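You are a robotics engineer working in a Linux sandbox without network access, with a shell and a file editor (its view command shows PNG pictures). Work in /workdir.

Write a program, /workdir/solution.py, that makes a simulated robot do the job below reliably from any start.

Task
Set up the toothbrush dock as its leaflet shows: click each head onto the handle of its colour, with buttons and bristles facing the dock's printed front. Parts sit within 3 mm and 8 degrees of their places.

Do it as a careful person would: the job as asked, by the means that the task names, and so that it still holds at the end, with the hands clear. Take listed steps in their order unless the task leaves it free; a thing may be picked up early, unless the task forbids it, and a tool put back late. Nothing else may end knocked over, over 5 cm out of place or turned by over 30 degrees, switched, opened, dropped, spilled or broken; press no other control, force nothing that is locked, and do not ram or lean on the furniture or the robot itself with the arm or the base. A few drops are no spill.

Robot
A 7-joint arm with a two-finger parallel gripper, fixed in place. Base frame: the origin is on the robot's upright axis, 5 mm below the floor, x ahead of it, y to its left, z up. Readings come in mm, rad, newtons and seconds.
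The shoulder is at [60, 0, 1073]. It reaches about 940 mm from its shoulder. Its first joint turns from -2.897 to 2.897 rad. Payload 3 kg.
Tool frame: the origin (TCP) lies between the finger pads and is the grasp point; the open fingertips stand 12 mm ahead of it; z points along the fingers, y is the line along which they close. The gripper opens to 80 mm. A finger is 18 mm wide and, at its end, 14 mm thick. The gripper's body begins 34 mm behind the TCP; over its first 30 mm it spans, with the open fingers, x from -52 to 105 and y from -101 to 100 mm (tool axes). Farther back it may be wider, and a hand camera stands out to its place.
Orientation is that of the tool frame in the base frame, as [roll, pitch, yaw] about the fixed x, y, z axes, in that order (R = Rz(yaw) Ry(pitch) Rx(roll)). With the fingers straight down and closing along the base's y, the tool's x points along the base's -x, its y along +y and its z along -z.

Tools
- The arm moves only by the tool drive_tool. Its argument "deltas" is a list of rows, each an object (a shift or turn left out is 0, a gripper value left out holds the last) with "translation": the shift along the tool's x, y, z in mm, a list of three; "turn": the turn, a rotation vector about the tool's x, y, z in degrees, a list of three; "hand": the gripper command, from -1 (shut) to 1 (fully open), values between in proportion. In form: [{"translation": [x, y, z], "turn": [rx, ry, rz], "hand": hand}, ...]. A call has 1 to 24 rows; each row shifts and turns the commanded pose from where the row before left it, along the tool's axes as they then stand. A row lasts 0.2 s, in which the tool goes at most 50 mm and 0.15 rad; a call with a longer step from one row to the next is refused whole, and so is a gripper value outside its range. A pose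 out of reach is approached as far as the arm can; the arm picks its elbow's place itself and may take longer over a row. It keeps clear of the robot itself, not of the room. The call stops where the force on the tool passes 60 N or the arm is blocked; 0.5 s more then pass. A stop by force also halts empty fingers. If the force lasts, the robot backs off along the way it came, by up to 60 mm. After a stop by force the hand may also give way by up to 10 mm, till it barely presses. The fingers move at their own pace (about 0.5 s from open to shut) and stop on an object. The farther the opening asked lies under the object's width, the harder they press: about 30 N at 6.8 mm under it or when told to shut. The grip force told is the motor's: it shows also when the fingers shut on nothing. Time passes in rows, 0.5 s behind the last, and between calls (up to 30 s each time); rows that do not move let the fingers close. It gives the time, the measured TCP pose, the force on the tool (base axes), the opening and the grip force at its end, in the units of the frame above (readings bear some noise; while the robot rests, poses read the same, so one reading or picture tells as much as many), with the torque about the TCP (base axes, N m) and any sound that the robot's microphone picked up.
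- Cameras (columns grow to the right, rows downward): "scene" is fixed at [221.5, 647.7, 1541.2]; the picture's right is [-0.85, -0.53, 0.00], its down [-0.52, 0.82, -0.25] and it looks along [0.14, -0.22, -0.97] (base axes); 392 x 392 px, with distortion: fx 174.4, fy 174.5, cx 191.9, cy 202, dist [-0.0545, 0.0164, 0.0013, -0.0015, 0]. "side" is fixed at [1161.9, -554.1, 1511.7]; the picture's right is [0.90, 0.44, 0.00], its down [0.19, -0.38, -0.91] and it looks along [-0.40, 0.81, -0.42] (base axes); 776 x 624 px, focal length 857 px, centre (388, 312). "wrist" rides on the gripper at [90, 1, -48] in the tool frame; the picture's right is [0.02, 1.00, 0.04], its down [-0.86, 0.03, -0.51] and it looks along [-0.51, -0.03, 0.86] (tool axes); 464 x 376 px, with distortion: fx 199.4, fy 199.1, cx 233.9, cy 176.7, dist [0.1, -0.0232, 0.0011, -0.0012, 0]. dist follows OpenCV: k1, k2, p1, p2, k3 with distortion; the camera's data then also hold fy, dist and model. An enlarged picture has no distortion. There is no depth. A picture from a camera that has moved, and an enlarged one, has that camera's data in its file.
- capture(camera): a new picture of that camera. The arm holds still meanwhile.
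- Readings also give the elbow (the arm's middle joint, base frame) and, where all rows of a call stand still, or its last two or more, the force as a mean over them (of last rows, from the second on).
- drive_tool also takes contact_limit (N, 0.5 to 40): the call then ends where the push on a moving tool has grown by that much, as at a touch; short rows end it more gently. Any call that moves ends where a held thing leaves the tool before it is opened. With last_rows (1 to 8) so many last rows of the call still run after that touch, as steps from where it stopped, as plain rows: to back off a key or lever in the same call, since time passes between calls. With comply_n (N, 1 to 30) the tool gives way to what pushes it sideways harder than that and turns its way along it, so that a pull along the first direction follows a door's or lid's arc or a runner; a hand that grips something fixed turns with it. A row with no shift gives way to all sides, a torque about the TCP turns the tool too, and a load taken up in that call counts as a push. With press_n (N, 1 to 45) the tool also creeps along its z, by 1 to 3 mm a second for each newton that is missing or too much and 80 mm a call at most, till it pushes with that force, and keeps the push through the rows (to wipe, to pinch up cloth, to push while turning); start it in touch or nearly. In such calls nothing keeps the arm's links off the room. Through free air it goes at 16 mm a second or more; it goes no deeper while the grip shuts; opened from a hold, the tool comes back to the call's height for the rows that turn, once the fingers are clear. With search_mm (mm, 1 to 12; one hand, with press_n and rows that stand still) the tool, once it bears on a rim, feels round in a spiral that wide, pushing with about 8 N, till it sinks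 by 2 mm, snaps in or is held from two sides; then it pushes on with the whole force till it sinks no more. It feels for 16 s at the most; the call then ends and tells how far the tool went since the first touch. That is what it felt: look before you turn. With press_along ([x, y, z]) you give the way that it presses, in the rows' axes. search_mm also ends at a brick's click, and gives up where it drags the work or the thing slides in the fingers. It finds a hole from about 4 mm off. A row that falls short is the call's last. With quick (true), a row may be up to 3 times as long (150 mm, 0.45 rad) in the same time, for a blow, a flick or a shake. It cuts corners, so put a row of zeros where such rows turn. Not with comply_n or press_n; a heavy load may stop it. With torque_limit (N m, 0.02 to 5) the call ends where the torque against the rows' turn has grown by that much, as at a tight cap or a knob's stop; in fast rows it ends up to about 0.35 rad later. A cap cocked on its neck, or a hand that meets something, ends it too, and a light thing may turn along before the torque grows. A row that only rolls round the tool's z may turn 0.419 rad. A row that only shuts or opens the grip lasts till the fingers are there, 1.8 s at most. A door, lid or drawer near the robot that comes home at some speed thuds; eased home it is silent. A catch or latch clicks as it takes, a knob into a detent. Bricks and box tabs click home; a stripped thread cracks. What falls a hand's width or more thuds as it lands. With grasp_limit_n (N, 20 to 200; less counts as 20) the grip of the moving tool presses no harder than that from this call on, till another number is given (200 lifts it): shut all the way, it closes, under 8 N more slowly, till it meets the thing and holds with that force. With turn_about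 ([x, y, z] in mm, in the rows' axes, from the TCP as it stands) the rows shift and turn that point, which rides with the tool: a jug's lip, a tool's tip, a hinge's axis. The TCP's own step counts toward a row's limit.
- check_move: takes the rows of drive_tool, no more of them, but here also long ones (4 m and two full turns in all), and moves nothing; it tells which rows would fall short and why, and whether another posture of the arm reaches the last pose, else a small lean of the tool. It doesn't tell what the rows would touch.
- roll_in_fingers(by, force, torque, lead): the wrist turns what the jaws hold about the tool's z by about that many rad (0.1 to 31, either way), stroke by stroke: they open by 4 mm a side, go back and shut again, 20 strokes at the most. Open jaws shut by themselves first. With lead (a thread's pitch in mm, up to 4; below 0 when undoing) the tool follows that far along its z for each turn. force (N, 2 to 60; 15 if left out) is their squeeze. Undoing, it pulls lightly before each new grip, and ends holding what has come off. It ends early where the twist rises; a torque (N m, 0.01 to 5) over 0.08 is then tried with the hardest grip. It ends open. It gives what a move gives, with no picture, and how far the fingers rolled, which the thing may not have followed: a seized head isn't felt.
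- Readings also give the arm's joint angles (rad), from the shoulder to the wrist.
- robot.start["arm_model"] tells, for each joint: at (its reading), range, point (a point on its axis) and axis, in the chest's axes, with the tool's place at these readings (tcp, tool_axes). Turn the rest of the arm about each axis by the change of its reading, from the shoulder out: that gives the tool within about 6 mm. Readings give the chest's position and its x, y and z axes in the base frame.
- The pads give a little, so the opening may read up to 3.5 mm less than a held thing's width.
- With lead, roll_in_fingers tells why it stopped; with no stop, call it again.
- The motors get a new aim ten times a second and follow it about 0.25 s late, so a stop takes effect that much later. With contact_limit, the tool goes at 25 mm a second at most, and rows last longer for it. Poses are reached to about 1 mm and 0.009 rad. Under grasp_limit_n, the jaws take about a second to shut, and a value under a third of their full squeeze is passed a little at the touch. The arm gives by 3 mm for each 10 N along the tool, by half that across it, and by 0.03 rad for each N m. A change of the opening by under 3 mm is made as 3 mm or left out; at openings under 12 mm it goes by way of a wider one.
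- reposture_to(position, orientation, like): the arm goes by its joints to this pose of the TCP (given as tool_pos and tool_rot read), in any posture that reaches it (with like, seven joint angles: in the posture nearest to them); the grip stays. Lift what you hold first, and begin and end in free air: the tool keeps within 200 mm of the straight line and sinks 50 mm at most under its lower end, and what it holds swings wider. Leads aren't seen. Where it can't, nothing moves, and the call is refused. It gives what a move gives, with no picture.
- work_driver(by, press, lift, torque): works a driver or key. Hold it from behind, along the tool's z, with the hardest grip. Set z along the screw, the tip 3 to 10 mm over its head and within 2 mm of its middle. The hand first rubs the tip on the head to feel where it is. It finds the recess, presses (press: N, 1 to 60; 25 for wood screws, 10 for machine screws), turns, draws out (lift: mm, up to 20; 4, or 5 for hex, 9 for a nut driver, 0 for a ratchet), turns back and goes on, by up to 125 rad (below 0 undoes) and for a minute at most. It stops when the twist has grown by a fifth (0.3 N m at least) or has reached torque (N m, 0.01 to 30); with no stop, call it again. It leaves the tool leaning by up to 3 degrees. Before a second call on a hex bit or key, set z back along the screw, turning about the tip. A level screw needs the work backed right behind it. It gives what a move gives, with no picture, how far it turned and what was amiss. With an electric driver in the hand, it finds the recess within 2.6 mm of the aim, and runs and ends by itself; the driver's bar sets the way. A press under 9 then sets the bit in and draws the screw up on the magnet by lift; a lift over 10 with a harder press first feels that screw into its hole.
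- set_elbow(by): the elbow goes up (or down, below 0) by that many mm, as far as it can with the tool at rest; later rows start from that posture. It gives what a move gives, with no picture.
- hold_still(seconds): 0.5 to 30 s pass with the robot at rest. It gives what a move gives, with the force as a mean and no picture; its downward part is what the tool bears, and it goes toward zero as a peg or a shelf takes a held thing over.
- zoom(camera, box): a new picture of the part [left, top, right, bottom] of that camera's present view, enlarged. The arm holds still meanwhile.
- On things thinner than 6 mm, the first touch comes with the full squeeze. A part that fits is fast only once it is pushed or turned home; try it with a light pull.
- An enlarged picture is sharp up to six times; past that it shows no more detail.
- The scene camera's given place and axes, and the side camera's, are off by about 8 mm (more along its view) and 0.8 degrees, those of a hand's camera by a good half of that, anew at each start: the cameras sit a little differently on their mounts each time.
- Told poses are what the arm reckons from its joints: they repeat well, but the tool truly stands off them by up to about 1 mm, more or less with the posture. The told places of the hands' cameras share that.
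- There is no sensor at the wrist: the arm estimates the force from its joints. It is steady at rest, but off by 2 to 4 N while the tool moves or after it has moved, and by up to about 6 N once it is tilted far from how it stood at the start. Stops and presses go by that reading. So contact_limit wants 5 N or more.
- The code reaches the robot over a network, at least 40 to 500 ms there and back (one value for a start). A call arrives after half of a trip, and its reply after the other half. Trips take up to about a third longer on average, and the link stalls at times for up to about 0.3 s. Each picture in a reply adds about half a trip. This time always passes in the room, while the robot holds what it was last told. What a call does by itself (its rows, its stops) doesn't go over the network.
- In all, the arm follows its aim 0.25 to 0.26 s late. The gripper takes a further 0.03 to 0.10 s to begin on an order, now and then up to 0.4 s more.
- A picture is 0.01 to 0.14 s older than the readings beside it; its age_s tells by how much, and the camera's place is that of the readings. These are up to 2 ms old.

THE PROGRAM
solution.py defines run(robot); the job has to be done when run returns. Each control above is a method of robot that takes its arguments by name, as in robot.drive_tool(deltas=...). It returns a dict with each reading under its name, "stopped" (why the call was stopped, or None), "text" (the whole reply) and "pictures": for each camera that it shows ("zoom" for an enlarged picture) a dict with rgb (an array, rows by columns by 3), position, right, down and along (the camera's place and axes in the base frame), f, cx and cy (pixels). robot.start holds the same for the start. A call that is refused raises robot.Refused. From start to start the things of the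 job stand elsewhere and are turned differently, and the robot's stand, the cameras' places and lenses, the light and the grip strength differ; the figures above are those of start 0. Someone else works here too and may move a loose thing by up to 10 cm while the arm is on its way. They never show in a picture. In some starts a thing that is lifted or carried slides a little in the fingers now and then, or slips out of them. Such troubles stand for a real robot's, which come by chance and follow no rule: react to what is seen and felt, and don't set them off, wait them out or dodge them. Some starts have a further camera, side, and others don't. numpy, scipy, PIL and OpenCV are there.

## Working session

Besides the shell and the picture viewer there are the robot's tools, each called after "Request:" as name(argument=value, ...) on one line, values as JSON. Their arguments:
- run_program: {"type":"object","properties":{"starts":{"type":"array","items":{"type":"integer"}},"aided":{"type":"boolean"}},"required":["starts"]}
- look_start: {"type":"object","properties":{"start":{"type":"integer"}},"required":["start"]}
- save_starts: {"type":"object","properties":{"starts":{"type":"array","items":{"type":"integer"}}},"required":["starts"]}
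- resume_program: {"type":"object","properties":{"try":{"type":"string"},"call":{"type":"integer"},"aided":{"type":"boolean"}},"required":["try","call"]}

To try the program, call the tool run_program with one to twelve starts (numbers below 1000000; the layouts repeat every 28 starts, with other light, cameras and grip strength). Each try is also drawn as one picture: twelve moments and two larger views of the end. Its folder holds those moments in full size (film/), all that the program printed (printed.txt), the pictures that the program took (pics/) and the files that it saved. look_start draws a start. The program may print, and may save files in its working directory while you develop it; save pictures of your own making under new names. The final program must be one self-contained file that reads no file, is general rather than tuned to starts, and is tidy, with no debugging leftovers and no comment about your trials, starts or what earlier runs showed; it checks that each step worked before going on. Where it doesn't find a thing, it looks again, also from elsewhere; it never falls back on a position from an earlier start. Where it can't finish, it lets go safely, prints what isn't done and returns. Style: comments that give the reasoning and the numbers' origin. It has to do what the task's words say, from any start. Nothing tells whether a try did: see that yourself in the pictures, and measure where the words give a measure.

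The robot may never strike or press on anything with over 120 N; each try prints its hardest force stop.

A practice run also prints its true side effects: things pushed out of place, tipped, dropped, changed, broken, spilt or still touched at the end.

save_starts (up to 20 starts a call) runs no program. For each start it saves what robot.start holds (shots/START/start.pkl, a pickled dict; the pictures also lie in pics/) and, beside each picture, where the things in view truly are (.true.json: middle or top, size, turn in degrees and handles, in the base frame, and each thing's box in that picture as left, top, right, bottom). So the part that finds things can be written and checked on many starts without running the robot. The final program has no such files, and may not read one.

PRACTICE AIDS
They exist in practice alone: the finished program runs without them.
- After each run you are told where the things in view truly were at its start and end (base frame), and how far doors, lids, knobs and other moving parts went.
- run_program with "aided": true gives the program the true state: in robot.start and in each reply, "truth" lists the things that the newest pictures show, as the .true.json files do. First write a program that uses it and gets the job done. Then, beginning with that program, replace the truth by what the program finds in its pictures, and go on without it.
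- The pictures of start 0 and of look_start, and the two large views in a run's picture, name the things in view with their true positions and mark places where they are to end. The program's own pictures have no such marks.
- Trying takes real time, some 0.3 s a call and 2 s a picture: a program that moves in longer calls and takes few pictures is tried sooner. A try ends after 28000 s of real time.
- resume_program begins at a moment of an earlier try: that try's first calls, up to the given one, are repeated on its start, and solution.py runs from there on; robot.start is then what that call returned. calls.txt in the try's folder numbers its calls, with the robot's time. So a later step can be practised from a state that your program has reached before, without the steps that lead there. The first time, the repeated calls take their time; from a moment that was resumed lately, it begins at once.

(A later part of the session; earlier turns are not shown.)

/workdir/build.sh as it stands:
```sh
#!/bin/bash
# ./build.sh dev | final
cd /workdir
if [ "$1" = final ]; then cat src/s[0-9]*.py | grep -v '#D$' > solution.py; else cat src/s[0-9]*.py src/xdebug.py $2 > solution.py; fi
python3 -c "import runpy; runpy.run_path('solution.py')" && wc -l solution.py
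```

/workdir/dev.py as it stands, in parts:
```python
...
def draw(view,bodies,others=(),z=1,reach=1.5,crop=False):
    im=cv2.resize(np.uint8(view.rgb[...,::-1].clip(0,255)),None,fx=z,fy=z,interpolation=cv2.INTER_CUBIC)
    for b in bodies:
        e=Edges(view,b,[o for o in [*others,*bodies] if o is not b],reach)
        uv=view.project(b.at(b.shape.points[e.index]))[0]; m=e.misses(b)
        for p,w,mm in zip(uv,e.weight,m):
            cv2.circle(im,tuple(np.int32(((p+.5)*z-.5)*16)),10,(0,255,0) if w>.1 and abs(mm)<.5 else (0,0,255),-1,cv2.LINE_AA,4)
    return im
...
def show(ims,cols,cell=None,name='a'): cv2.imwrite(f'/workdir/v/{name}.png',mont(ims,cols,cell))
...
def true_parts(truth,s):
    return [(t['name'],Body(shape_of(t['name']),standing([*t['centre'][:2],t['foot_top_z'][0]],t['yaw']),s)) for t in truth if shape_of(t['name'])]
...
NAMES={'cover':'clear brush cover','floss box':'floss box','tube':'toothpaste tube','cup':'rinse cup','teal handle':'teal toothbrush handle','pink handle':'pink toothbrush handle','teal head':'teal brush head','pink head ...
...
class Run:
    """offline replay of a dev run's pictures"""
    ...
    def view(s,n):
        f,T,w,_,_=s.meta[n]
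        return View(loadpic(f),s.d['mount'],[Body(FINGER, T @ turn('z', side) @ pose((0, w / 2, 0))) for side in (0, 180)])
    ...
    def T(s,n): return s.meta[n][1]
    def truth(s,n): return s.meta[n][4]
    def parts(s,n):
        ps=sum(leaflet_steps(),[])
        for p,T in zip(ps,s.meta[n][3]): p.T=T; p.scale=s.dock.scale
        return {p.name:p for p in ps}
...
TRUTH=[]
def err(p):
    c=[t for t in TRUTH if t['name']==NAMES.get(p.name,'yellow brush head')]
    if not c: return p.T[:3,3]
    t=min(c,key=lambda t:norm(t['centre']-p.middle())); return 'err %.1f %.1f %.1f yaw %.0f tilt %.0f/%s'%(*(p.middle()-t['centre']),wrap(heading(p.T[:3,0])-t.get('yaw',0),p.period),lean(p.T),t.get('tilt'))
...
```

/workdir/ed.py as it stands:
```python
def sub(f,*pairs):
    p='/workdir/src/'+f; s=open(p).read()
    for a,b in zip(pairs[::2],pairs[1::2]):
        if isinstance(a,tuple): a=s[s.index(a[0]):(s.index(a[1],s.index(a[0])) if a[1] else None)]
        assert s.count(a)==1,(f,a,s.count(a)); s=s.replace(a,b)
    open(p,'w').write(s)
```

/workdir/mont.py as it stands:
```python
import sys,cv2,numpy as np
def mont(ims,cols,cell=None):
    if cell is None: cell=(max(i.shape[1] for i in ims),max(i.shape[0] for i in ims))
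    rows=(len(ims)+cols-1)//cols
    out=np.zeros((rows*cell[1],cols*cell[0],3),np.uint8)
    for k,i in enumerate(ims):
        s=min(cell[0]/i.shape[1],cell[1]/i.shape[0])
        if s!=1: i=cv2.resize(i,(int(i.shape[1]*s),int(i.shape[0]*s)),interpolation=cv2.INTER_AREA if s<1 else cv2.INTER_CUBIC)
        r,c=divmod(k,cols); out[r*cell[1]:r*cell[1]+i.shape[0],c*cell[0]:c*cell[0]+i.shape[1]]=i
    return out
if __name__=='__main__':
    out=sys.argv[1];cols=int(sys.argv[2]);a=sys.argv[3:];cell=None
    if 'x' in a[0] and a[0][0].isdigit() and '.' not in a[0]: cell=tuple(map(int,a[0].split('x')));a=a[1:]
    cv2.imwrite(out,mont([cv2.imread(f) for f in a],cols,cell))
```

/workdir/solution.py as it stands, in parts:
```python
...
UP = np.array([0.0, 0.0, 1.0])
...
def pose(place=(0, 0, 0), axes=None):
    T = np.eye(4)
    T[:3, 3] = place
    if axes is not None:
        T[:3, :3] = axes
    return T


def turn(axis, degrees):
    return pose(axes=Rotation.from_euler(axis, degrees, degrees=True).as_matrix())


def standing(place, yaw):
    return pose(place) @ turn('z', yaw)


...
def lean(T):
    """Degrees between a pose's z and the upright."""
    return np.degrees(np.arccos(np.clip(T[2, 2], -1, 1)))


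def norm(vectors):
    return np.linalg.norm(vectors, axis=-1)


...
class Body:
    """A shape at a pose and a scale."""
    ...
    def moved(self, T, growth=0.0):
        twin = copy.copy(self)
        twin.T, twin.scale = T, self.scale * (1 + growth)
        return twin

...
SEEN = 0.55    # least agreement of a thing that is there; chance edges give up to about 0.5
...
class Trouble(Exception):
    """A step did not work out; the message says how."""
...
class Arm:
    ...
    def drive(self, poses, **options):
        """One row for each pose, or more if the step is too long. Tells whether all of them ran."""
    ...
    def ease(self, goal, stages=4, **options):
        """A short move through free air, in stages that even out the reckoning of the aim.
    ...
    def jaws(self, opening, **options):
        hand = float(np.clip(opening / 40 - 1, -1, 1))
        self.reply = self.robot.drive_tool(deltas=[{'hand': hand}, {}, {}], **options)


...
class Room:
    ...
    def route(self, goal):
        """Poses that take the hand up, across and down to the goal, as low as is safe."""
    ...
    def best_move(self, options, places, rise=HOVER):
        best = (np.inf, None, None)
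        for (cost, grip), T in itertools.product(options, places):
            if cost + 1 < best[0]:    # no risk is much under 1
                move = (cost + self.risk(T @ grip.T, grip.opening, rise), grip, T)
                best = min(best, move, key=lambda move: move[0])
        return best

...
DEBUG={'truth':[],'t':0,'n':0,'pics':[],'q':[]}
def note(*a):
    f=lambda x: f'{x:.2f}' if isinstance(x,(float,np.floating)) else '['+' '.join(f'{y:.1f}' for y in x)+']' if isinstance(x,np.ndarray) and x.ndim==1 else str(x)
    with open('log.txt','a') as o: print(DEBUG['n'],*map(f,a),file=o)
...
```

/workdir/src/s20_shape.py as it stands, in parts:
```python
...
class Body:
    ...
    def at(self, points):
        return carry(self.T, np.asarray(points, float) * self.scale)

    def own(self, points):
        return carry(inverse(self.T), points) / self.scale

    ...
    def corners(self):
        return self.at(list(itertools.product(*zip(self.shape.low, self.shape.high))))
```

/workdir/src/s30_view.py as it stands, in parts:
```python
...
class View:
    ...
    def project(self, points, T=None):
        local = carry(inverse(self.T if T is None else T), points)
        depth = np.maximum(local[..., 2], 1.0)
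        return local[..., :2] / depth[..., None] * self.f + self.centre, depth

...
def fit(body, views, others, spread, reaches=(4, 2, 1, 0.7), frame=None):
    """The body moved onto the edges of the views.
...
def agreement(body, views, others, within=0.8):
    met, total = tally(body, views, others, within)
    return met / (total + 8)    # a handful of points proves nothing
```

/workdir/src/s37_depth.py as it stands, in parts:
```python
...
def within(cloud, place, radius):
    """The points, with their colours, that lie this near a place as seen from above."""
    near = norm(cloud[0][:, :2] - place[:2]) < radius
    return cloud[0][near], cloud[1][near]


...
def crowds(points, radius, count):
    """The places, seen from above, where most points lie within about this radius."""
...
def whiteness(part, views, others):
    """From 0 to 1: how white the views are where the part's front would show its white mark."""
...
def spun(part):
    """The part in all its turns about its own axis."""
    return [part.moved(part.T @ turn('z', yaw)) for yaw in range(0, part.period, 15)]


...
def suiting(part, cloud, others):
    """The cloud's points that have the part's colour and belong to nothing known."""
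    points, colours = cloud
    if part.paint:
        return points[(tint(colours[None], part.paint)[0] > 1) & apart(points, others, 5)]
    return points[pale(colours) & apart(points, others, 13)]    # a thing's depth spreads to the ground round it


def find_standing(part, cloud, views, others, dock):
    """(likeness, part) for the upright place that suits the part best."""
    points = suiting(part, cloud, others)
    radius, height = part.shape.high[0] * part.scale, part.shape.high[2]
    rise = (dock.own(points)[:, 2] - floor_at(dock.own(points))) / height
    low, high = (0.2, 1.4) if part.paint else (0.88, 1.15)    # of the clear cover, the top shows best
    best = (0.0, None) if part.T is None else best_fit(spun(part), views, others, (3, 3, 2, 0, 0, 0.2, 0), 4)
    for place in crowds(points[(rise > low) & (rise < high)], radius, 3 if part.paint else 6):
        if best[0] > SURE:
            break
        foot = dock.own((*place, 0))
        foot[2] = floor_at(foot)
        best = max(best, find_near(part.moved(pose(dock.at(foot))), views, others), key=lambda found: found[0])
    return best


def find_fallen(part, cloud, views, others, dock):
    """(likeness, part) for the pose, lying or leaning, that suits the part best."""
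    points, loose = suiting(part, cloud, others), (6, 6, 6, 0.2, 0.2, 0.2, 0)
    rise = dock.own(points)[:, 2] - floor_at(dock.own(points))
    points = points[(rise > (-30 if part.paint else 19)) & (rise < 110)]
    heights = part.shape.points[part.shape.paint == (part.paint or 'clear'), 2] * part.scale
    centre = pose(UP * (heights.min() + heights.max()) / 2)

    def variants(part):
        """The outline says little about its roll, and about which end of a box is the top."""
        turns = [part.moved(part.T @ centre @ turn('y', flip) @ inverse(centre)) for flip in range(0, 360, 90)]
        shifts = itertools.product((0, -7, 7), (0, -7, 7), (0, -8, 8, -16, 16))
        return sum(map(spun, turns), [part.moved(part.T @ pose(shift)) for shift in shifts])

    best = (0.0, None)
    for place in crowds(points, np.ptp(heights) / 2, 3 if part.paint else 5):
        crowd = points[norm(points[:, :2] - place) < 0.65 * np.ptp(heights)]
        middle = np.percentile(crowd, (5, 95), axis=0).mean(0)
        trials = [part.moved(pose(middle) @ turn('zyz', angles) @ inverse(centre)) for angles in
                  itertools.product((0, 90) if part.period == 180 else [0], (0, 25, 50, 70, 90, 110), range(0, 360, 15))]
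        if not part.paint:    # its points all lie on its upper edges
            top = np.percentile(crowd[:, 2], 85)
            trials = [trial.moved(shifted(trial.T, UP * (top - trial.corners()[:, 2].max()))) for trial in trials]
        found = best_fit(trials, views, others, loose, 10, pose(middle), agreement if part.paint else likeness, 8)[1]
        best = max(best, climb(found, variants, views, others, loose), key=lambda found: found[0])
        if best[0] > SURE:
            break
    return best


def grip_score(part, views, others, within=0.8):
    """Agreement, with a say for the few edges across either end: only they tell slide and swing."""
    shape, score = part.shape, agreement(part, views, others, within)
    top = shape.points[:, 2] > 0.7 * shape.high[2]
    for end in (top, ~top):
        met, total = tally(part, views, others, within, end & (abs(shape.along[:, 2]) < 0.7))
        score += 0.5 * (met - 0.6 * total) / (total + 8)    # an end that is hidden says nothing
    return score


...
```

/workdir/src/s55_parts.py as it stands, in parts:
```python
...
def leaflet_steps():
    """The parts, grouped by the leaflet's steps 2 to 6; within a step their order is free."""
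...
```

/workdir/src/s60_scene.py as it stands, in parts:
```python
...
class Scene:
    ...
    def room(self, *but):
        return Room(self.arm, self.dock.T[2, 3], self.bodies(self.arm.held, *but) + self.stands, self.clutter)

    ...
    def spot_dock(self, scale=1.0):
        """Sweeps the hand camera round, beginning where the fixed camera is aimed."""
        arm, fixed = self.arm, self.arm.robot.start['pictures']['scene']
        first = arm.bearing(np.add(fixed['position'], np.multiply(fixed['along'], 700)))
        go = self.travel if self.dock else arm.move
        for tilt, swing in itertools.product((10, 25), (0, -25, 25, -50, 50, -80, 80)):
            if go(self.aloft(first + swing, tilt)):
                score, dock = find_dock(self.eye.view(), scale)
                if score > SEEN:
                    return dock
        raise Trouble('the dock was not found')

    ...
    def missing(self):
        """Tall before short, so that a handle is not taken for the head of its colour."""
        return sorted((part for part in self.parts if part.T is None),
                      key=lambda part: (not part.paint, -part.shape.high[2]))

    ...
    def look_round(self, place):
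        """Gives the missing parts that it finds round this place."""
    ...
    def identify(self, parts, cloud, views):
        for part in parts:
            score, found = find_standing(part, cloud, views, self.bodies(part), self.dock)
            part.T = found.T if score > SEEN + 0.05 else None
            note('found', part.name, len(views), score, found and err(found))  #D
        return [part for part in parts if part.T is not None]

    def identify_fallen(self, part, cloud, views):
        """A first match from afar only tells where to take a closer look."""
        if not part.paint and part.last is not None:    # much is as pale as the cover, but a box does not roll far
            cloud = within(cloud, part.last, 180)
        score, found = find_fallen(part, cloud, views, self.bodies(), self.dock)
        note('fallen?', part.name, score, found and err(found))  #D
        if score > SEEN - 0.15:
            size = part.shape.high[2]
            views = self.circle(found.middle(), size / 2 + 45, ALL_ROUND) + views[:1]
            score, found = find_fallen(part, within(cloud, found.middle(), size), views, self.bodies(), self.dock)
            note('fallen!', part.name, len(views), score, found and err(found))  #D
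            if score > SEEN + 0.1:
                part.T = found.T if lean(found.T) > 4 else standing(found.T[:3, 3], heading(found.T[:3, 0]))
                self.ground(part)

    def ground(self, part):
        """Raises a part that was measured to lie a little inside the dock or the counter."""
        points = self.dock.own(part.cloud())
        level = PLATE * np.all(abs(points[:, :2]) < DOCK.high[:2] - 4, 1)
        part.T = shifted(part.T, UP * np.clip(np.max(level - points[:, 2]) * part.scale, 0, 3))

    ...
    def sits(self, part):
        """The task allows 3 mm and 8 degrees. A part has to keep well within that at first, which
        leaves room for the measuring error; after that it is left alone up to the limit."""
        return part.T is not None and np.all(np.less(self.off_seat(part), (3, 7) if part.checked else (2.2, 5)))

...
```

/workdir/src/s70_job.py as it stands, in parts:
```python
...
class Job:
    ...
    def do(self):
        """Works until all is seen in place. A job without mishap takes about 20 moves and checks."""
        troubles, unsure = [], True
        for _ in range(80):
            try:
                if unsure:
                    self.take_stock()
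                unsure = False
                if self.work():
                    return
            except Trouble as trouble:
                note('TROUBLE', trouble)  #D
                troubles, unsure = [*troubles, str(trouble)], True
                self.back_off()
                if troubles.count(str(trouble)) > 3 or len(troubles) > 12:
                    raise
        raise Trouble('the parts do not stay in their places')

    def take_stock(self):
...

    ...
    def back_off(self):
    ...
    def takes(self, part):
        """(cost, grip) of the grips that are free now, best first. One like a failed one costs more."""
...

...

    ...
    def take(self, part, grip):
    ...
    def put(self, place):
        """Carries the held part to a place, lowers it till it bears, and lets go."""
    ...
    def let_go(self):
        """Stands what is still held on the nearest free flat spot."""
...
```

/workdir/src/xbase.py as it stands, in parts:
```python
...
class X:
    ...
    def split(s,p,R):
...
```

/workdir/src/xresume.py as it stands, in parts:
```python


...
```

```bash
cd /workdir && grep -h "found pink handle" runs/019_start69/log.txt runs/014_start13/log.txt | cut -c1-90; grep "found tooth" runs/014_start8/log.txt | cut -c1-90; cat > /tmp/a.py <<'E'
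exec(open('/workdir/dev.py').read())
ims=[]
for rn,nm in (('019_start69','pink handle'),('014_start8','toothpaste tube')):
    b=pickle.load(open(sorted(glob.glob(f'/workdir/bench/{rn}*'))[0],'rb')); r=Run(rn); TRUTH=r.truth(b['g'][0]); TP=true_parts(TRUTH,r.dock.scale); c=[x for n,x in TP if n==NAMES[nm]][0]; O=[r.dock]+[x for n,x in TP if x is not c]
    p=[p for p in sum(leaflet_steps(),[]) if p.name==nm][0]; p.scale=r.dock.scale; p.T=c.T; far=[r.view(n) for n in b['g'][::2]]; close=far[:1]+[r.view(n) for n in b['close']]
    f=fit(p,close,O,(3,3,2,0,0,.1,0)); print(err(f),agreement(f,far,O))
    print([(int(100*agreement(t,close,O,2)),int(100*whiteness(t,close,O))) for t in spun(f)])
    P=suiting(p,within((b['P'],b['C']),r.dock.at((-390,30,0)),270),O); h=r.dock.own(P)[:,2]; print(np.array(crowds(P[(h>26)&(h<160)],20,6)).round()-c.T[:2,3])
    for v in close:
        uv=v.project(f.corners())[0]; m=(uv.min(0)+uv.max(0))/2; z=210/np.ptp(uv,axis=0).max(); im=draw(v,[f],O,z=z); ims.append(cv2.getRectSubPix(im,(230,230),tuple(m*z)))
show(ims,5,(230,230))
E
python3 /tmp/a.py
```

```text
50 found pink handle 3 0.87 err 1.5 -0.2 -0.3 yaw -146 tilt 0/0
59 found pink handle 5 0.86 err 1.0 0.3 0.4 yaw 30 tilt 0/0
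51 found pink handle 3 1.11 err 1.1 -0.7 -0.9 yaw -146 tilt 0/0
60 found pink handle 5 1.01 err 0.7 -0.4 -0.2 yaw -54 tilt 0/0
49 found toothpaste tube 3 0.72 err 0.2 0.3 0.4 yaw 1 tilt 0/0
57 found toothpaste tube 5 0.79 err 0.3 0.5 0.2 yaw -0 tilt 0/0
err 1.2 0.3 0.5 yaw 1 tilt 0/0 0.7758988686612642
[(87, 10), (86, 10), (86, 16), (85, 10), (81, 6), (79, 7), (80, 3), (77, 2), (76, 7), (77, 3), (77, 6), (78, 7), (78, 10), (78, 7), (79, 15), (81, 18), (82, 5), (83, 5), (84, 8), (85, 18), (85, 26), (86, 10), (86, 10), (87, 10)]
[[-2. -2.]
 [31. 25.]]
err 0.3 0.5 0.2 yaw -0 tilt 0/0 0.691585995784098
[(86, 10), (73, 10), (66, 10), (59, 10), (55, 10), (56, 10), (56, 10), (56, 10), (59, 10), (61, 10), (69, 10), (75, 10)]
[[-104.  333.]
 [ -69.  360.]
 [-126.  358.]
 [ -10.    2.]
 [ -60.  329.]
 [-128.  316.]]
```

View /workdir/v/a.png

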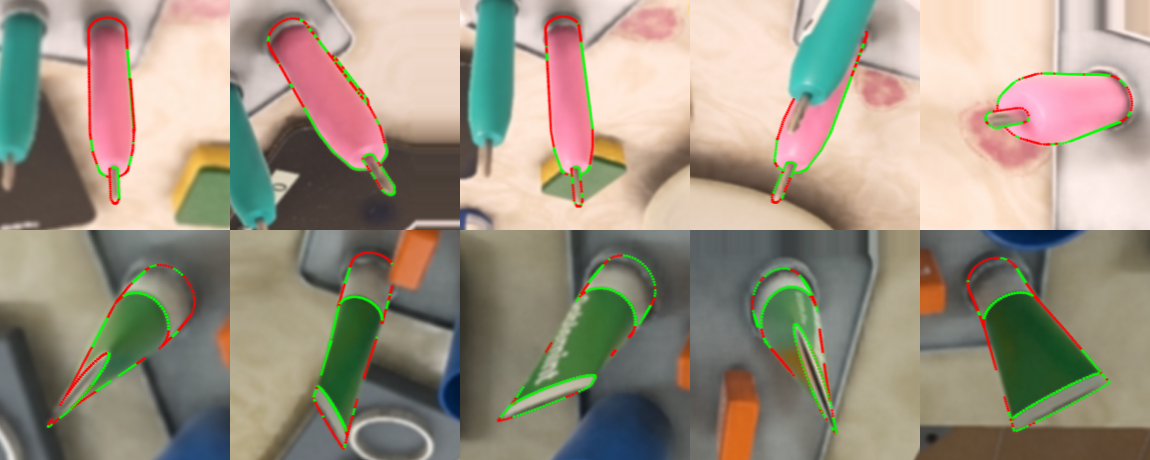

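```bash
cd /workdir && python3 - <<'E'
exec(open('ed.py').read())
sub('s37_depth.py',"radius, 3 if part.paint else 6):","radius, 7):","np.ptp(heights) / 2, 3 if part.paint else 5)","np.ptp(heights) / 2, 5)")
sub('s60_scene.py',
"""            if score > SEEN + 0.1:
""","""            if score > SEEN + 0.05:
                if not part.paint and part.last is not None:
                    found = toppled(found, part.last)
""")
sub('s37_depth.py',"def grip_score(",'''def toppled(cover, origin):
    """The cover with its open end, which hardly shows, where it most likely is: a falling
    cover lands on that end and topples over it."""
    other = cover.moved(cover.T @ pose(UP * cover.shape.high[2] * cover.scale) @ turn('y', 180))
    return min(cover, other, key=lambda way: norm((way.T[:3, 3] - origin)[:2]) + way.T[2, 3])


def grip_score(''')
sub('s70_job.py',"            part.T = found.T\n            arm.ease(","            part.T = found.T\n            self.scene.ground(part)\n            arm.ease(")
E
cat > src/xfault.py <<'E'


# ---- fault injection: every part in DROPS is dropped so many times somewhere between its home and its seat
import random
_travel=Scene.travel
FAULT={'armed':None,'rng':None}
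def travel(self,T):
    arm=self.arm
    if arm.held and FAULT['armed'] is arm.held:
        FAULT['armed']=None
        way=self.room().route(T); k=FAULT['rng'].randrange(len(way)+1)
        arm.drive(way[:k]); note('DROP',arm.held.name,k,len(way),self.dock.own(arm.held.T[:3,3]))
        arm.jaws(arm.width+12); arm.jaws(0); arm.robot.hold_still(seconds=2)
        raise Trouble('the held thing left the tool')
    return _travel(self,T)
Scene.travel=travel
def seek(self):
    places=[part.last for part in self.missing() if part.last is not None]
    if not places: return _seek(self)
    places+=list(self.dock.at([(-390,30,0),(-150,30,0)]))
    while places and self.missing(): self.look_round(np.r_[places.pop(0)[:2],self.dock.T[2,3]+70])
    for p in self.missing(): note('RESULT gone',p.name); self.parts.remove(p)
_seek=Scene.seek; Scene.seek=seek
_do=Job.do
def do(self):
    s=self.scene; rng=FAULT['rng']=random.Random(int(self.arm.robot.start['pictures']['wrist']['rgb'].sum()))
    self.take_stock(); order=list(self.parts); s.parts=list(order); home={p:p.T for p in order}
    for part in order:
        k=DROPS.get(part.name.split()[-1],0)
        for i in range(max(k,1)):
            if k<0 or part not in s.parts or part.clicked or part.base and not s.sits(part.base): break
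            self.steps=[[part]]; FAULT['armed']=part if k else None; n=DEBUG['n']
            try:
                if i:
                    c,g,T=s.room(part).best_move(self.takes(part),[standing(home[part][:3,3],y) for y in range(0,360,30)])
                    try: self.take(part,g); self.put(T)
                    except Trouble: self.back_off()
                else: stock=self.take_stock; self.take_stock=lambda: setattr(self,'take_stock',stock)
                _do(self); note('RESULT ok',part.name,bool(k),DEBUG['n']-n)
            except Trouble as e:
                note('RESULT FAIL',part.name,bool(k),e)
                try: self.let_go()
                except Trouble as e: note('RESULT letgo',e)
                if self.arm.held: return
                for p in list(s.parts):
                    if p.T is not None and (p is part or lean(p.T)>25): s.stands.append(Body(p.shape,p.T,p.scale)); s.parts.remove(p)
Job.do=do
E
cat > fault.sh <<'E'
./build.sh dev src/xfault.py; echo "DROPS=dict($1)" >> solution.py; python3 -c "import runpy; runpy.run_path('solution.py')"
E
bash fault.sh "head=1,cover=3,tube=1,box=1,cup=1,handle=1"
```

```text
1980 solution.py
```

```bash
cd /workdir && ls && wc -l src/* solution.py && cat build.sh fault.sh fl.sh res.sh && cat ed.py
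```

```text
bench
build.sh
dev.py
ed.py
fault.sh
fl.sh
jd.py
lay.py
lg.py
mont.py
ov.py
pics
res.sh
runs
shots
solution.py
src
st.py
start0
v
    76 src/s10_core.py
   112 src/s20_shape.py
    79 src/s25_models.py
   212 src/s30_view.py
    64 src/s35_find.py
   218 src/s37_depth.py
   180 src/s40_arm.py
    47 src/s45_eye.py
   139 src/s50_plan.py
   129 src/s55_parts.py
   271 src/s60_scene.py
   360 src/s70_job.py
    19 src/x1.py
    31 src/x2.py
    65 src/x3.py
    30 src/x4.py
     9 src/x5.py
    33 src/xbase.py
    46 src/xdebug.py
    47 src/xfault.py
    15 src/xresume.py
  1981 solution.py
  4163 total
#!/bin/bash
# ./build.sh dev | final
cd /workdir
if [ "$1" = final ]; then cat src/s[0-9]*.py | grep -v '#D$' > solution.py; else cat src/s[0-9]*.py src/xdebug.py $2 > solution.py; fi
python3 -c "import runpy; runpy.run_path('solution.py')" && wc -l solution.py
./build.sh dev src/xfault.py; echo "DROPS=dict($1)" >> solution.py; python3 -c "import runpy; runpy.run_path('solution.py')"
for d in runs/$1*; do echo $d; grep -E "DROP|RESULT (FAIL|ok.*True|gone|letgo)|TROUBLE|fallen!|MOVED| room |solution.py" $d/log.txt | grep -v "TROUBLE the held" | sed -E 's/ tcp.*//; s/MOVED ([a-z ]+) [0-9.]+ \[[^]]*\]/MOVED \1/; s/\.0+([] ])/\1/g' | cut -c1-${2:-110} | head -${3:-60}; done
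./build.sh dev src/xresume.py; echo "RESUME=('$1',$2,'$3')" >> solution.py
[ -n "$4" ] && cat >> solution.py <<F
_ls=Job.work
def work(self):
    self.steps=self.steps[:$4]; return _ls(self)
Job.work=work
F
python3 -c "import runpy; runpy.run_path('solution.py')"
def sub(f,*pairs):
    p='/workdir/src/'+f; s=open(p).read()
    for a,b in zip(pairs[::2],pairs[1::2]):
        if isinstance(a,tuple): a=s[s.index(a[0]):(s.index(a[1],s.index(a[0])) if a[1] else None)]
        assert s.count(a)==1,(f,a,s.count(a)); s=s.replace(a,b)
    open(p,'w').write(s)
```

```bash
cd /workdir && cat src/s70_job.py
```

```text
# ----------------------------------------------------------------------------
# The job
# ----------------------------------------------------------------------------

class Job:
    def __init__(self, robot):
        self.steps = leaflet_steps()
        self.parts = sum(self.steps, [])
        self.arm = Arm(robot)
        self.scene = Scene(self.arm, self.parts)
        self.eye = self.scene.eye
        self.expected = None    # the hand's pose in the held part's frame, as far as it is known without looking
        self.slides = [0]       # by how many mm the part may have slid from there
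        self.misses = []    # hand poses at which taking a part failed

    def do(self):
        """Works until all is seen in place. A job without mishap takes about 20 moves and checks."""
        troubles, unsure = [], True
        for _ in range(80):
            try:
                if unsure:
                    self.take_stock()
                unsure = False
                if self.work():
                    return
            except Trouble as trouble:
                note('TROUBLE', trouble)  #D
                troubles, unsure = [*troubles, str(trouble)], True
                self.back_off()
                if troubles.count(str(trouble)) > 3 or len(troubles) > 12:
                    raise
        raise Trouble('the parts do not stay in their places')

    def take_stock(self):
        if self.scene.measured:
            self.scene.follow_dock()
        else:
            self.scene.measure()
        if not self.arm.held:
            self.scene.seek()

    def work(self):
        """Makes the next move or check. Tells whether the job is done."""
        if self.arm.held:
            self.put(self.plan([self.arm.held])[2])
            return False
        fallen = [part for part in self.scene.bodies() if lean(part.T) > 25]
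        for step in [fallen, *self.steps]:
            todo = [part for part in step if not self.scene.sits(part)]
            if todo:
                part, grip, place = self.plan(todo)
                self.take(part, grip)
                self.put(place)
                return False
            if not all(part.checked for part in step):
                self.scene.inspect(step)
                return False
        # The spare heads are under the cover, and the last step has just been checked.
        return all(self.scene.inspect(step) for step in self.steps[1:-1])

    def back_off(self):
        arm = self.arm
        if arm.held:
            arm.jaws(0)    # the fingers may still be closing on nothing
            if arm.width < 2:
                self.scene.lose(arm.held)
                arm.forget_part()
        if self.scene.dock:
            arm.drive(straight(arm.aim, self.scene.room().drawn_in(shifted(arm.aim, UP * 2 * HOVER)), 10))

    def plan(self, parts):
        """(part, grip, place) for the first of these parts that has a free move."""
        for part in parts:
            if part.T is None:
                raise Trouble(f'the {part.name} was not found')
            if part.clicked:    # pulling at it would draw its handle out of the dock
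                raise Trouble(f'the {part.name} is clicked on, but does not sit true')
            cost, grip, place = self.next_move(part)
            note('plan', part.name, 1, cost, grip and gripinfo(grip), grip and self.scene.dock.own(place[:3, 3]), grip and lean(place))  #D
            if grip:
                return part, grip, place
        return self.make_room(parts[0])

    def make_room(self, blocked):
        """(part, grip, rest) of a move that takes a neighbour out of the hand's way."""
        scene = self.scene
        loose = [part for part in scene.bodies(blocked, scene.dock) if scene.is_loose(part) and not part.set_aside]
        rooms = {part: Room(self.arm, -np.inf, [part], np.zeros((0, 3))) for part in loose}
        ways = []
        for cost, grip in [] if self.arm.held else scene.room(blocked, *loose).options(blocked.all_grips(), [blocked.T]):
            parts = [part for part in loose if rooms[part].risk(blocked.T @ grip.approach, grip.opening) == np.inf]
            ways.append((cost + 5 * len(parts) + 10 * (not grip.rights), parts))
        for part in dict.fromkeys(part for _, parts in sorted(ways, key=lambda way: way[0]) for part in parts):
            taking = self.takes(part)
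            for spot in scene.spots(part)[::-1]:    # the rests on the dock may be needed yet
                if norm((spot - blocked.middle())[:2]) > 130:    # beyond the hand's widest part
                    _, grip, rest = scene.room(part).best_move(taking[:12], self.rests(part, [spot], taking), part.rise)
                    if grip:
                        note('room', part.name, len(taking), gripinfo(grip), scene.dock.own(spot))  #D
                        part.set_aside = True
                        return part, grip, rest
        raise Trouble(f'there is no free way to move the {blocked.name}')

    def next_move(self, part):
        """(cost, grip, place) of the part's next move, if possible straight to its seat.

        A part that stands turned the wrong way, or lies, may have no grip that will do at both ends.
        It is then stood at a rest, turned as suits, and taken anew. If it lies so that it cannot
        even be stood up, it is first laid down elsewhere."""
        scene, room = self.scene, self.scene.room(part)
        taking = [(0, self.arm.grip)] if self.arm.held else self.takes(part)
        goals = [scene.place(part.seat, yaw) for yaw in range(0, 360, part.period)]
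        move = room.best_move([option for option in taking if not option[1].rough], goals, part.rise)
        if taking and move[0] > taking[0][0] + REGRIP + 3:    # else no regrip can be cheaper
            righting = [option for option in taking if option[1].rights]
            giving = room.options(part.grips, goals, part.rise)
            for spots in np.split(scene.spots(part), [len(part.rests)]):    # the dock before the tray
                move = room.regrip(righting, giving, self.rests(part, spots, righting), move)
                if move[1]:
                    return move
            if lean(part.T) > 80:
                return self.lay_elsewhere(part, taking)
        return move

    def lay_elsewhere(self, part, taking):
        """(cost, grip, place) of a move after which a lying part can be stood up.

        It is set down at the slope that it has, and sinks level when it is let go."""
        room, spots = self.scene.room(part), self.scene.spots(part)
        rests = self.rests(part, spots, taking)
        for cost, grip in taking[:20:4]:
            T = part.T @ grip.approach @ inverse(grip.T)
            held, level = (part.on_origin(turn('y', sink) @ turn('z', -heading(T[:3, 2])) @ T)
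                           for sink in (0, 90 - lean(T)))
            giving = [(other.cost, dataclasses.replace(other, T=inverse(held.T) @ level.T @ other.approach))
                      for other in sorted(level.rough_grips([0]), key=lambda other: other.cost)
                      if other.rights and room.best_move([(0, other)], rests[::2])[1]]
            move = room.regrip([(cost, grip)], giving, self.rests(part, spots, taking, held.T))
            if move[1]:
                break
        return move

    def takes(self, part):
        """(cost, grip) of the grips that are free now, best first. One like a failed one costs more."""
        def doubt(T):
            return sum(4 for miss in self.misses if norm(untwist(inverse(miss) @ T) * [1, 1, 1, 25, 25, 25]) < 10)

        options = self.scene.room(part).options(part.all_grips(), [part.T])
        return sorted(((cost + doubt(part.T @ grip.approach), grip) for cost, grip in options), key=lambda option: option[0])

    def rests(self, part, spots, taking, attitude=np.eye(4)):
        """The free poses of a part at these spots. Its seat is no rest for a rough grip."""
        cloud, rough = self.scene.room(part).cloud, any(grip.rough for _, grip in taking)
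        rests = []
        for spot in spots:
            poses = [standing(spot, heading(self.scene.dock.T[:3, 0]) + yaw) @ attitude for yaw in range(0, 360, 15)]
            if not self.is_seat(part, spot):
                things = cKDTree(cloud[cloud[:, 2] > spot[2] + 2, :2])
                rests += [T for T in poses if things.query(part.moved(T).cloud()[:, :2])[0].min() > 3.5]
            elif not rough:
                rests += poses
        return rests

    def is_seat(self, part, spot):
        return norm(self.scene.dock.own(spot) - part.seat) < 1

    def hover(self, T, height):
        if not self.scene.travel(shifted(T, UP * height)):
            raise Trouble('a place was out of reach')

    def take(self, part, grip):
        arm, scene = self.arm, self.scene
        arm.jaws(grip.opening)
        self.hover(part.T @ grip.approach, HOVER)
        near = [other for other in scene.bodies(part, scene.dock)
                if norm(other.middle() - part.middle()) < 220 and other.last is None]
        scene.review([self.eye.view()], near)
        if any(other.T is None for other in near):
            raise Trouble(f'something near the {part.name} has been moved')
        try:
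            self.close_in(part, grip)
        except Trouble:
            self.misses.append(part.T @ grip.approach)
            scene.lose(part)
            arm.jaws(grip.opening)
            raise
        arm.held, arm.grip = part, dataclasses.replace(grip, width=arm.width)
        self.expected = grip.T @ pose((inverse(part.T @ grip.approach) @ arm.T)[:3, 3])
        self.slides = part.slides(self.expected, 0)
        arm.hold(self.expected)
        part.checked = False
        arm.go(shifted(arm.aim, UP * HOVER), step=8, contact_limit=25)

    def close_in(self, part, grip):
        """Looks from above, and again with the fingers beside the part, before they shut."""
        arm, others, views = self.arm, self.scene.bodies(part), []
        tipping = 0.05 if lean(part.T) > 4 else 0
        for _ in range(2):
            views.append(self.eye.view(part.corners(), 8))
            found = fit(part, views, others, (3, 3, 2, tipping, tipping, 0.1, 0), (5, 3, 1.5, 0.7))
            note(' see', deg(inverse(part.T) @ found.T), agreement(found, views[-1:], others), err(found))  #D
            if agreement(found, views, others) < SEEN - 0.1:
                raise Trouble(f'the {part.name} is no longer where it was')
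            part.T = found.T
            self.scene.ground(part)
            arm.ease(part.T @ grip.approach, 2, contact_limit=12)
        arm.jaws(0, grasp_limit_n=part.squeeze)
        note(' shut', arm.width, grip.width, arm.reply['finger_force'])  #D
        if not max(grip.width - 5.5, 2) < arm.width < grip.width + 3:    # the pads give by up to 3.5 mm
            raise Trouble(f'the fingers did not close on the {part.name}')

    def in_hand(self, place):
        """Measures how the held part sits in the fingers. Gives the view, which also shows the place."""
        arm, part, grip = self.arm, self.arm.held, self.arm.grip
        if arm.width < 2:
            raise Trouble(f'the {part.name} slipped out of the fingers')
        if grip.width - arm.width > 0.35:    # the reading wavers by 0.3 mm
            slides = part.slides(self.expected, grip.width - arm.width)
            self.expected, self.slides, grip.width = shifted(self.expected, UP * slides[0]), slides - slides[0], arm.width
        arm.hold(self.expected)
        view = self.eye.view([*part.corners(), place[:3, 3]], 8)
        found = find_held(part, view, self.scene.bodies(part), arm.T, self.slides, bool(part.stand) or grip.rough)
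        note(' held', deg(inverse(part.T) @ found.T), agreement(found, [view], self.scene.bodies(part)), err(found), arm.width, arm.reply['finger_force'])  #D
        if agreement(found, [view], self.scene.bodies(part)) > SEEN - 0.15:
            arm.hold(inverse(found.T) @ arm.T)
        return view

    def sighted(self, place):
        """The place as it is seen beside the held part, so that the camera's errors cancel."""
        scene, part = self.scene, self.arm.held
        views = [self.in_hand(place)]
        if not scene.on_dock(part):
            return place
        views.append(self.eye.round_about(place[:3, 3], 130))
        if part.base and self.is_seat(part, place[:3, 3]):
            base, spread = part.base, (1.5, 1.5, 0.4, 0.02, 0.02, 0, 0)
        else:
            base, spread = scene.dock, (2, 2, 0.4, 0, 0, 0.003, 0)
        found = fit(base, views, scene.bodies(base), spread, (3, 2, 1, 0.6))
        note(' base', deg(inverse(base.T) @ found.T), agreement(found, views, scene.bodies(base)))  #D
        if agreement(found, views, scene.bodies(base)) < SEEN - 0.1:
            if self.arm.grip.rough:    # so slanted, the camera may well look past the dock
                return place
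            raise Trouble(f'the place for the {part.name} is not seen where it was')
        if base is part.base:
            return pose(found.at(UP * base.shape.high[2]) - UP * part.depth * part.scale, place[:3, :3])
        return found.T @ inverse(base.T) @ place

    def put(self, place):
        """Carries the held part to a place, lowers it till it bears, and lets go."""
        arm, part, grip = self.arm, self.arm.held, self.arm.grip
        seat = self.is_seat(part, place[:3, 3])
        depth, rise = (part.depth * part.scale, part.rise) if seat else (0, HOVER)
        self.hover(place @ grip.T, rise)
        # If it lands on the rim twice, the aim is varied along the camera's line of sight.
        for aside in (0, 0, 1.3, -1.3):
            left = self.lower(place, depth, aside * np.cross(arm.T[:3, 1], UP))
            if left < (depth - 4 if part.base else depth / 2) or (not seat and left < 5):
                break
            arm.go(shifted(arm.aim, UP * (rise - depth)), step=10)
        else:
            grip.rough = True
            raise Trouble(f'the {part.name} does not go into its place')
        self.release(place)
        if seat and (not part.clicked if part.base else part.push > TOUCH and abs(left) > 2):
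            self.press(part)
        if lean(place) > 45:    # it may roll when it is let go
            self.scene.lose(part)
            self.scene.seek()

    def release(self, place):
        """Lets go and rises. Bristles can catch on a pad, which would then lift the part again;
        where there is room, a short wipe downward and a wide opening free them."""
        arm, room, opening = self.arm, self.scene.room(), self.arm.grip.opening
        arm.jaws(opening)
        arm.held.T = place
        arm.forget_part()
        low, high = shifted(arm.aim, -2.5 * UP), shifted(arm.aim, HOVER * UP)
        if room.clearance(low, opening) > 1:
            arm.go(low, step=2)
        for wider in (opening + 16, opening + 8):
            if wider < 45 and all(room.clearance(T, wider) > 4 for T in [low, *straight(low, high, 15)]):
                arm.jaws(wider)
                break
        arm.go(high, step=10, contact_limit=15)

    def lower(self, place, depth, aside):
        """One try at lowering the held part. Gives the mm that it then still lacks."""
        arm, part, grip = self.arm, self.arm.held, self.arm.grip
        self.sighted(place)
        T = place @ grip.T
        if self.scene.room(part).clearance(T, arm.width) < -1 or arm.spare(T) < -5:
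            raise Trouble(f'the {part.name} has slid so far that the hand would not be free')
        if arm.drive(straight(arm.aim, shifted(T, UP * (depth + 6)), 10), contact_limit=12):
            T = shifted(self.sighted(place), aside) @ grip.T
            self.push_home(part, T, depth)
        if arm.width < 2:
            raise Trouble(f'the {part.name} slipped out of the fingers')
        left = (arm.T - T)[2, 3]
        if left > max(0.8 * depth, 3):    # it stands on the rim, which tells how low it truly hangs
            self.expected[2, 3], self.slides = grip.T[2, 3] + min(left - depth, 10), [0]
        return left

    def push_home(self, part, T, depth):
        """Lowers the hand from just over the seat's rim toward T, until the part bears.

        The arm gives like a spring, so each 3 mm of aim past a touch add about 5 N."""
        arm = self.arm
        arm.ease(shifted(T, UP * (depth + 2)))
        unloaded = arm.force[2]
        for height in np.arange(depth - 3, -40, -3.0):
            arm.drive([shifted(T, UP * height)] * 3)
            left, force = (arm.T - T)[2, 3], arm.force[2] - unloaded
            note('   push', height, left, force, (arm.T - T)[:2, 3])  #D
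            part.clicked |= bool(part.base and depth) and arm.heard('snap', 'click')
            if left > 0.8 * depth or not depth:    # on a rim or on the flat, more force would only do harm
                enough = 9
            else:
                home = part.clicked if part.base else left < 2
                enough = part.push / 2 if home else part.push
            if (force > enough and left - height > 2) or left < (-4 if depth else -12) or arm.reply['stopped']:
                break
        arm.go(shifted(T, UP * left), step=4)

    def press(self, part):
        """Presses a part home with the shut fingertips, where the grip alone could not."""
        arm = self.arm
        arm.jaws(0)
        T = pose(part.at(UP * part.shape.high[2]), arm.T[:3, :3]) @ pose(-12 * UP)
        self.push_home(part, T, part.depth * part.scale)
        arm.go(shifted(arm.aim, UP * HOVER), step=10)

    def let_go(self):
        """Stands what is still held on the nearest free flat spot."""
        part, scene = self.arm.held, self.scene
        if part:
            self.arm.grip.rough = True
            taking = [(0, self.arm.grip)]
            rests = self.rests(part, scene.spots(part), taking)
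            place = scene.room(part).best_move(taking, rests)[2]
            if place is not None:
                self.put(place)

    def report(self):
        for part in self.parts:
            if not part.checked:
                print(f'Not done: the {part.name} has not been seen in its place.')
            elif part.base and not part.clicked:
                print(f'Not done: the {part.name} was not heard to click.')


def run(robot):
    job = Job(robot)
    DEBUG['job'] = job  #D
    for action in (job.do, job.let_go):
        try:
            action()
        except (Trouble, robot.Refused) as trouble:
            print(f'Stopped: {trouble}.')
    job.report()
```

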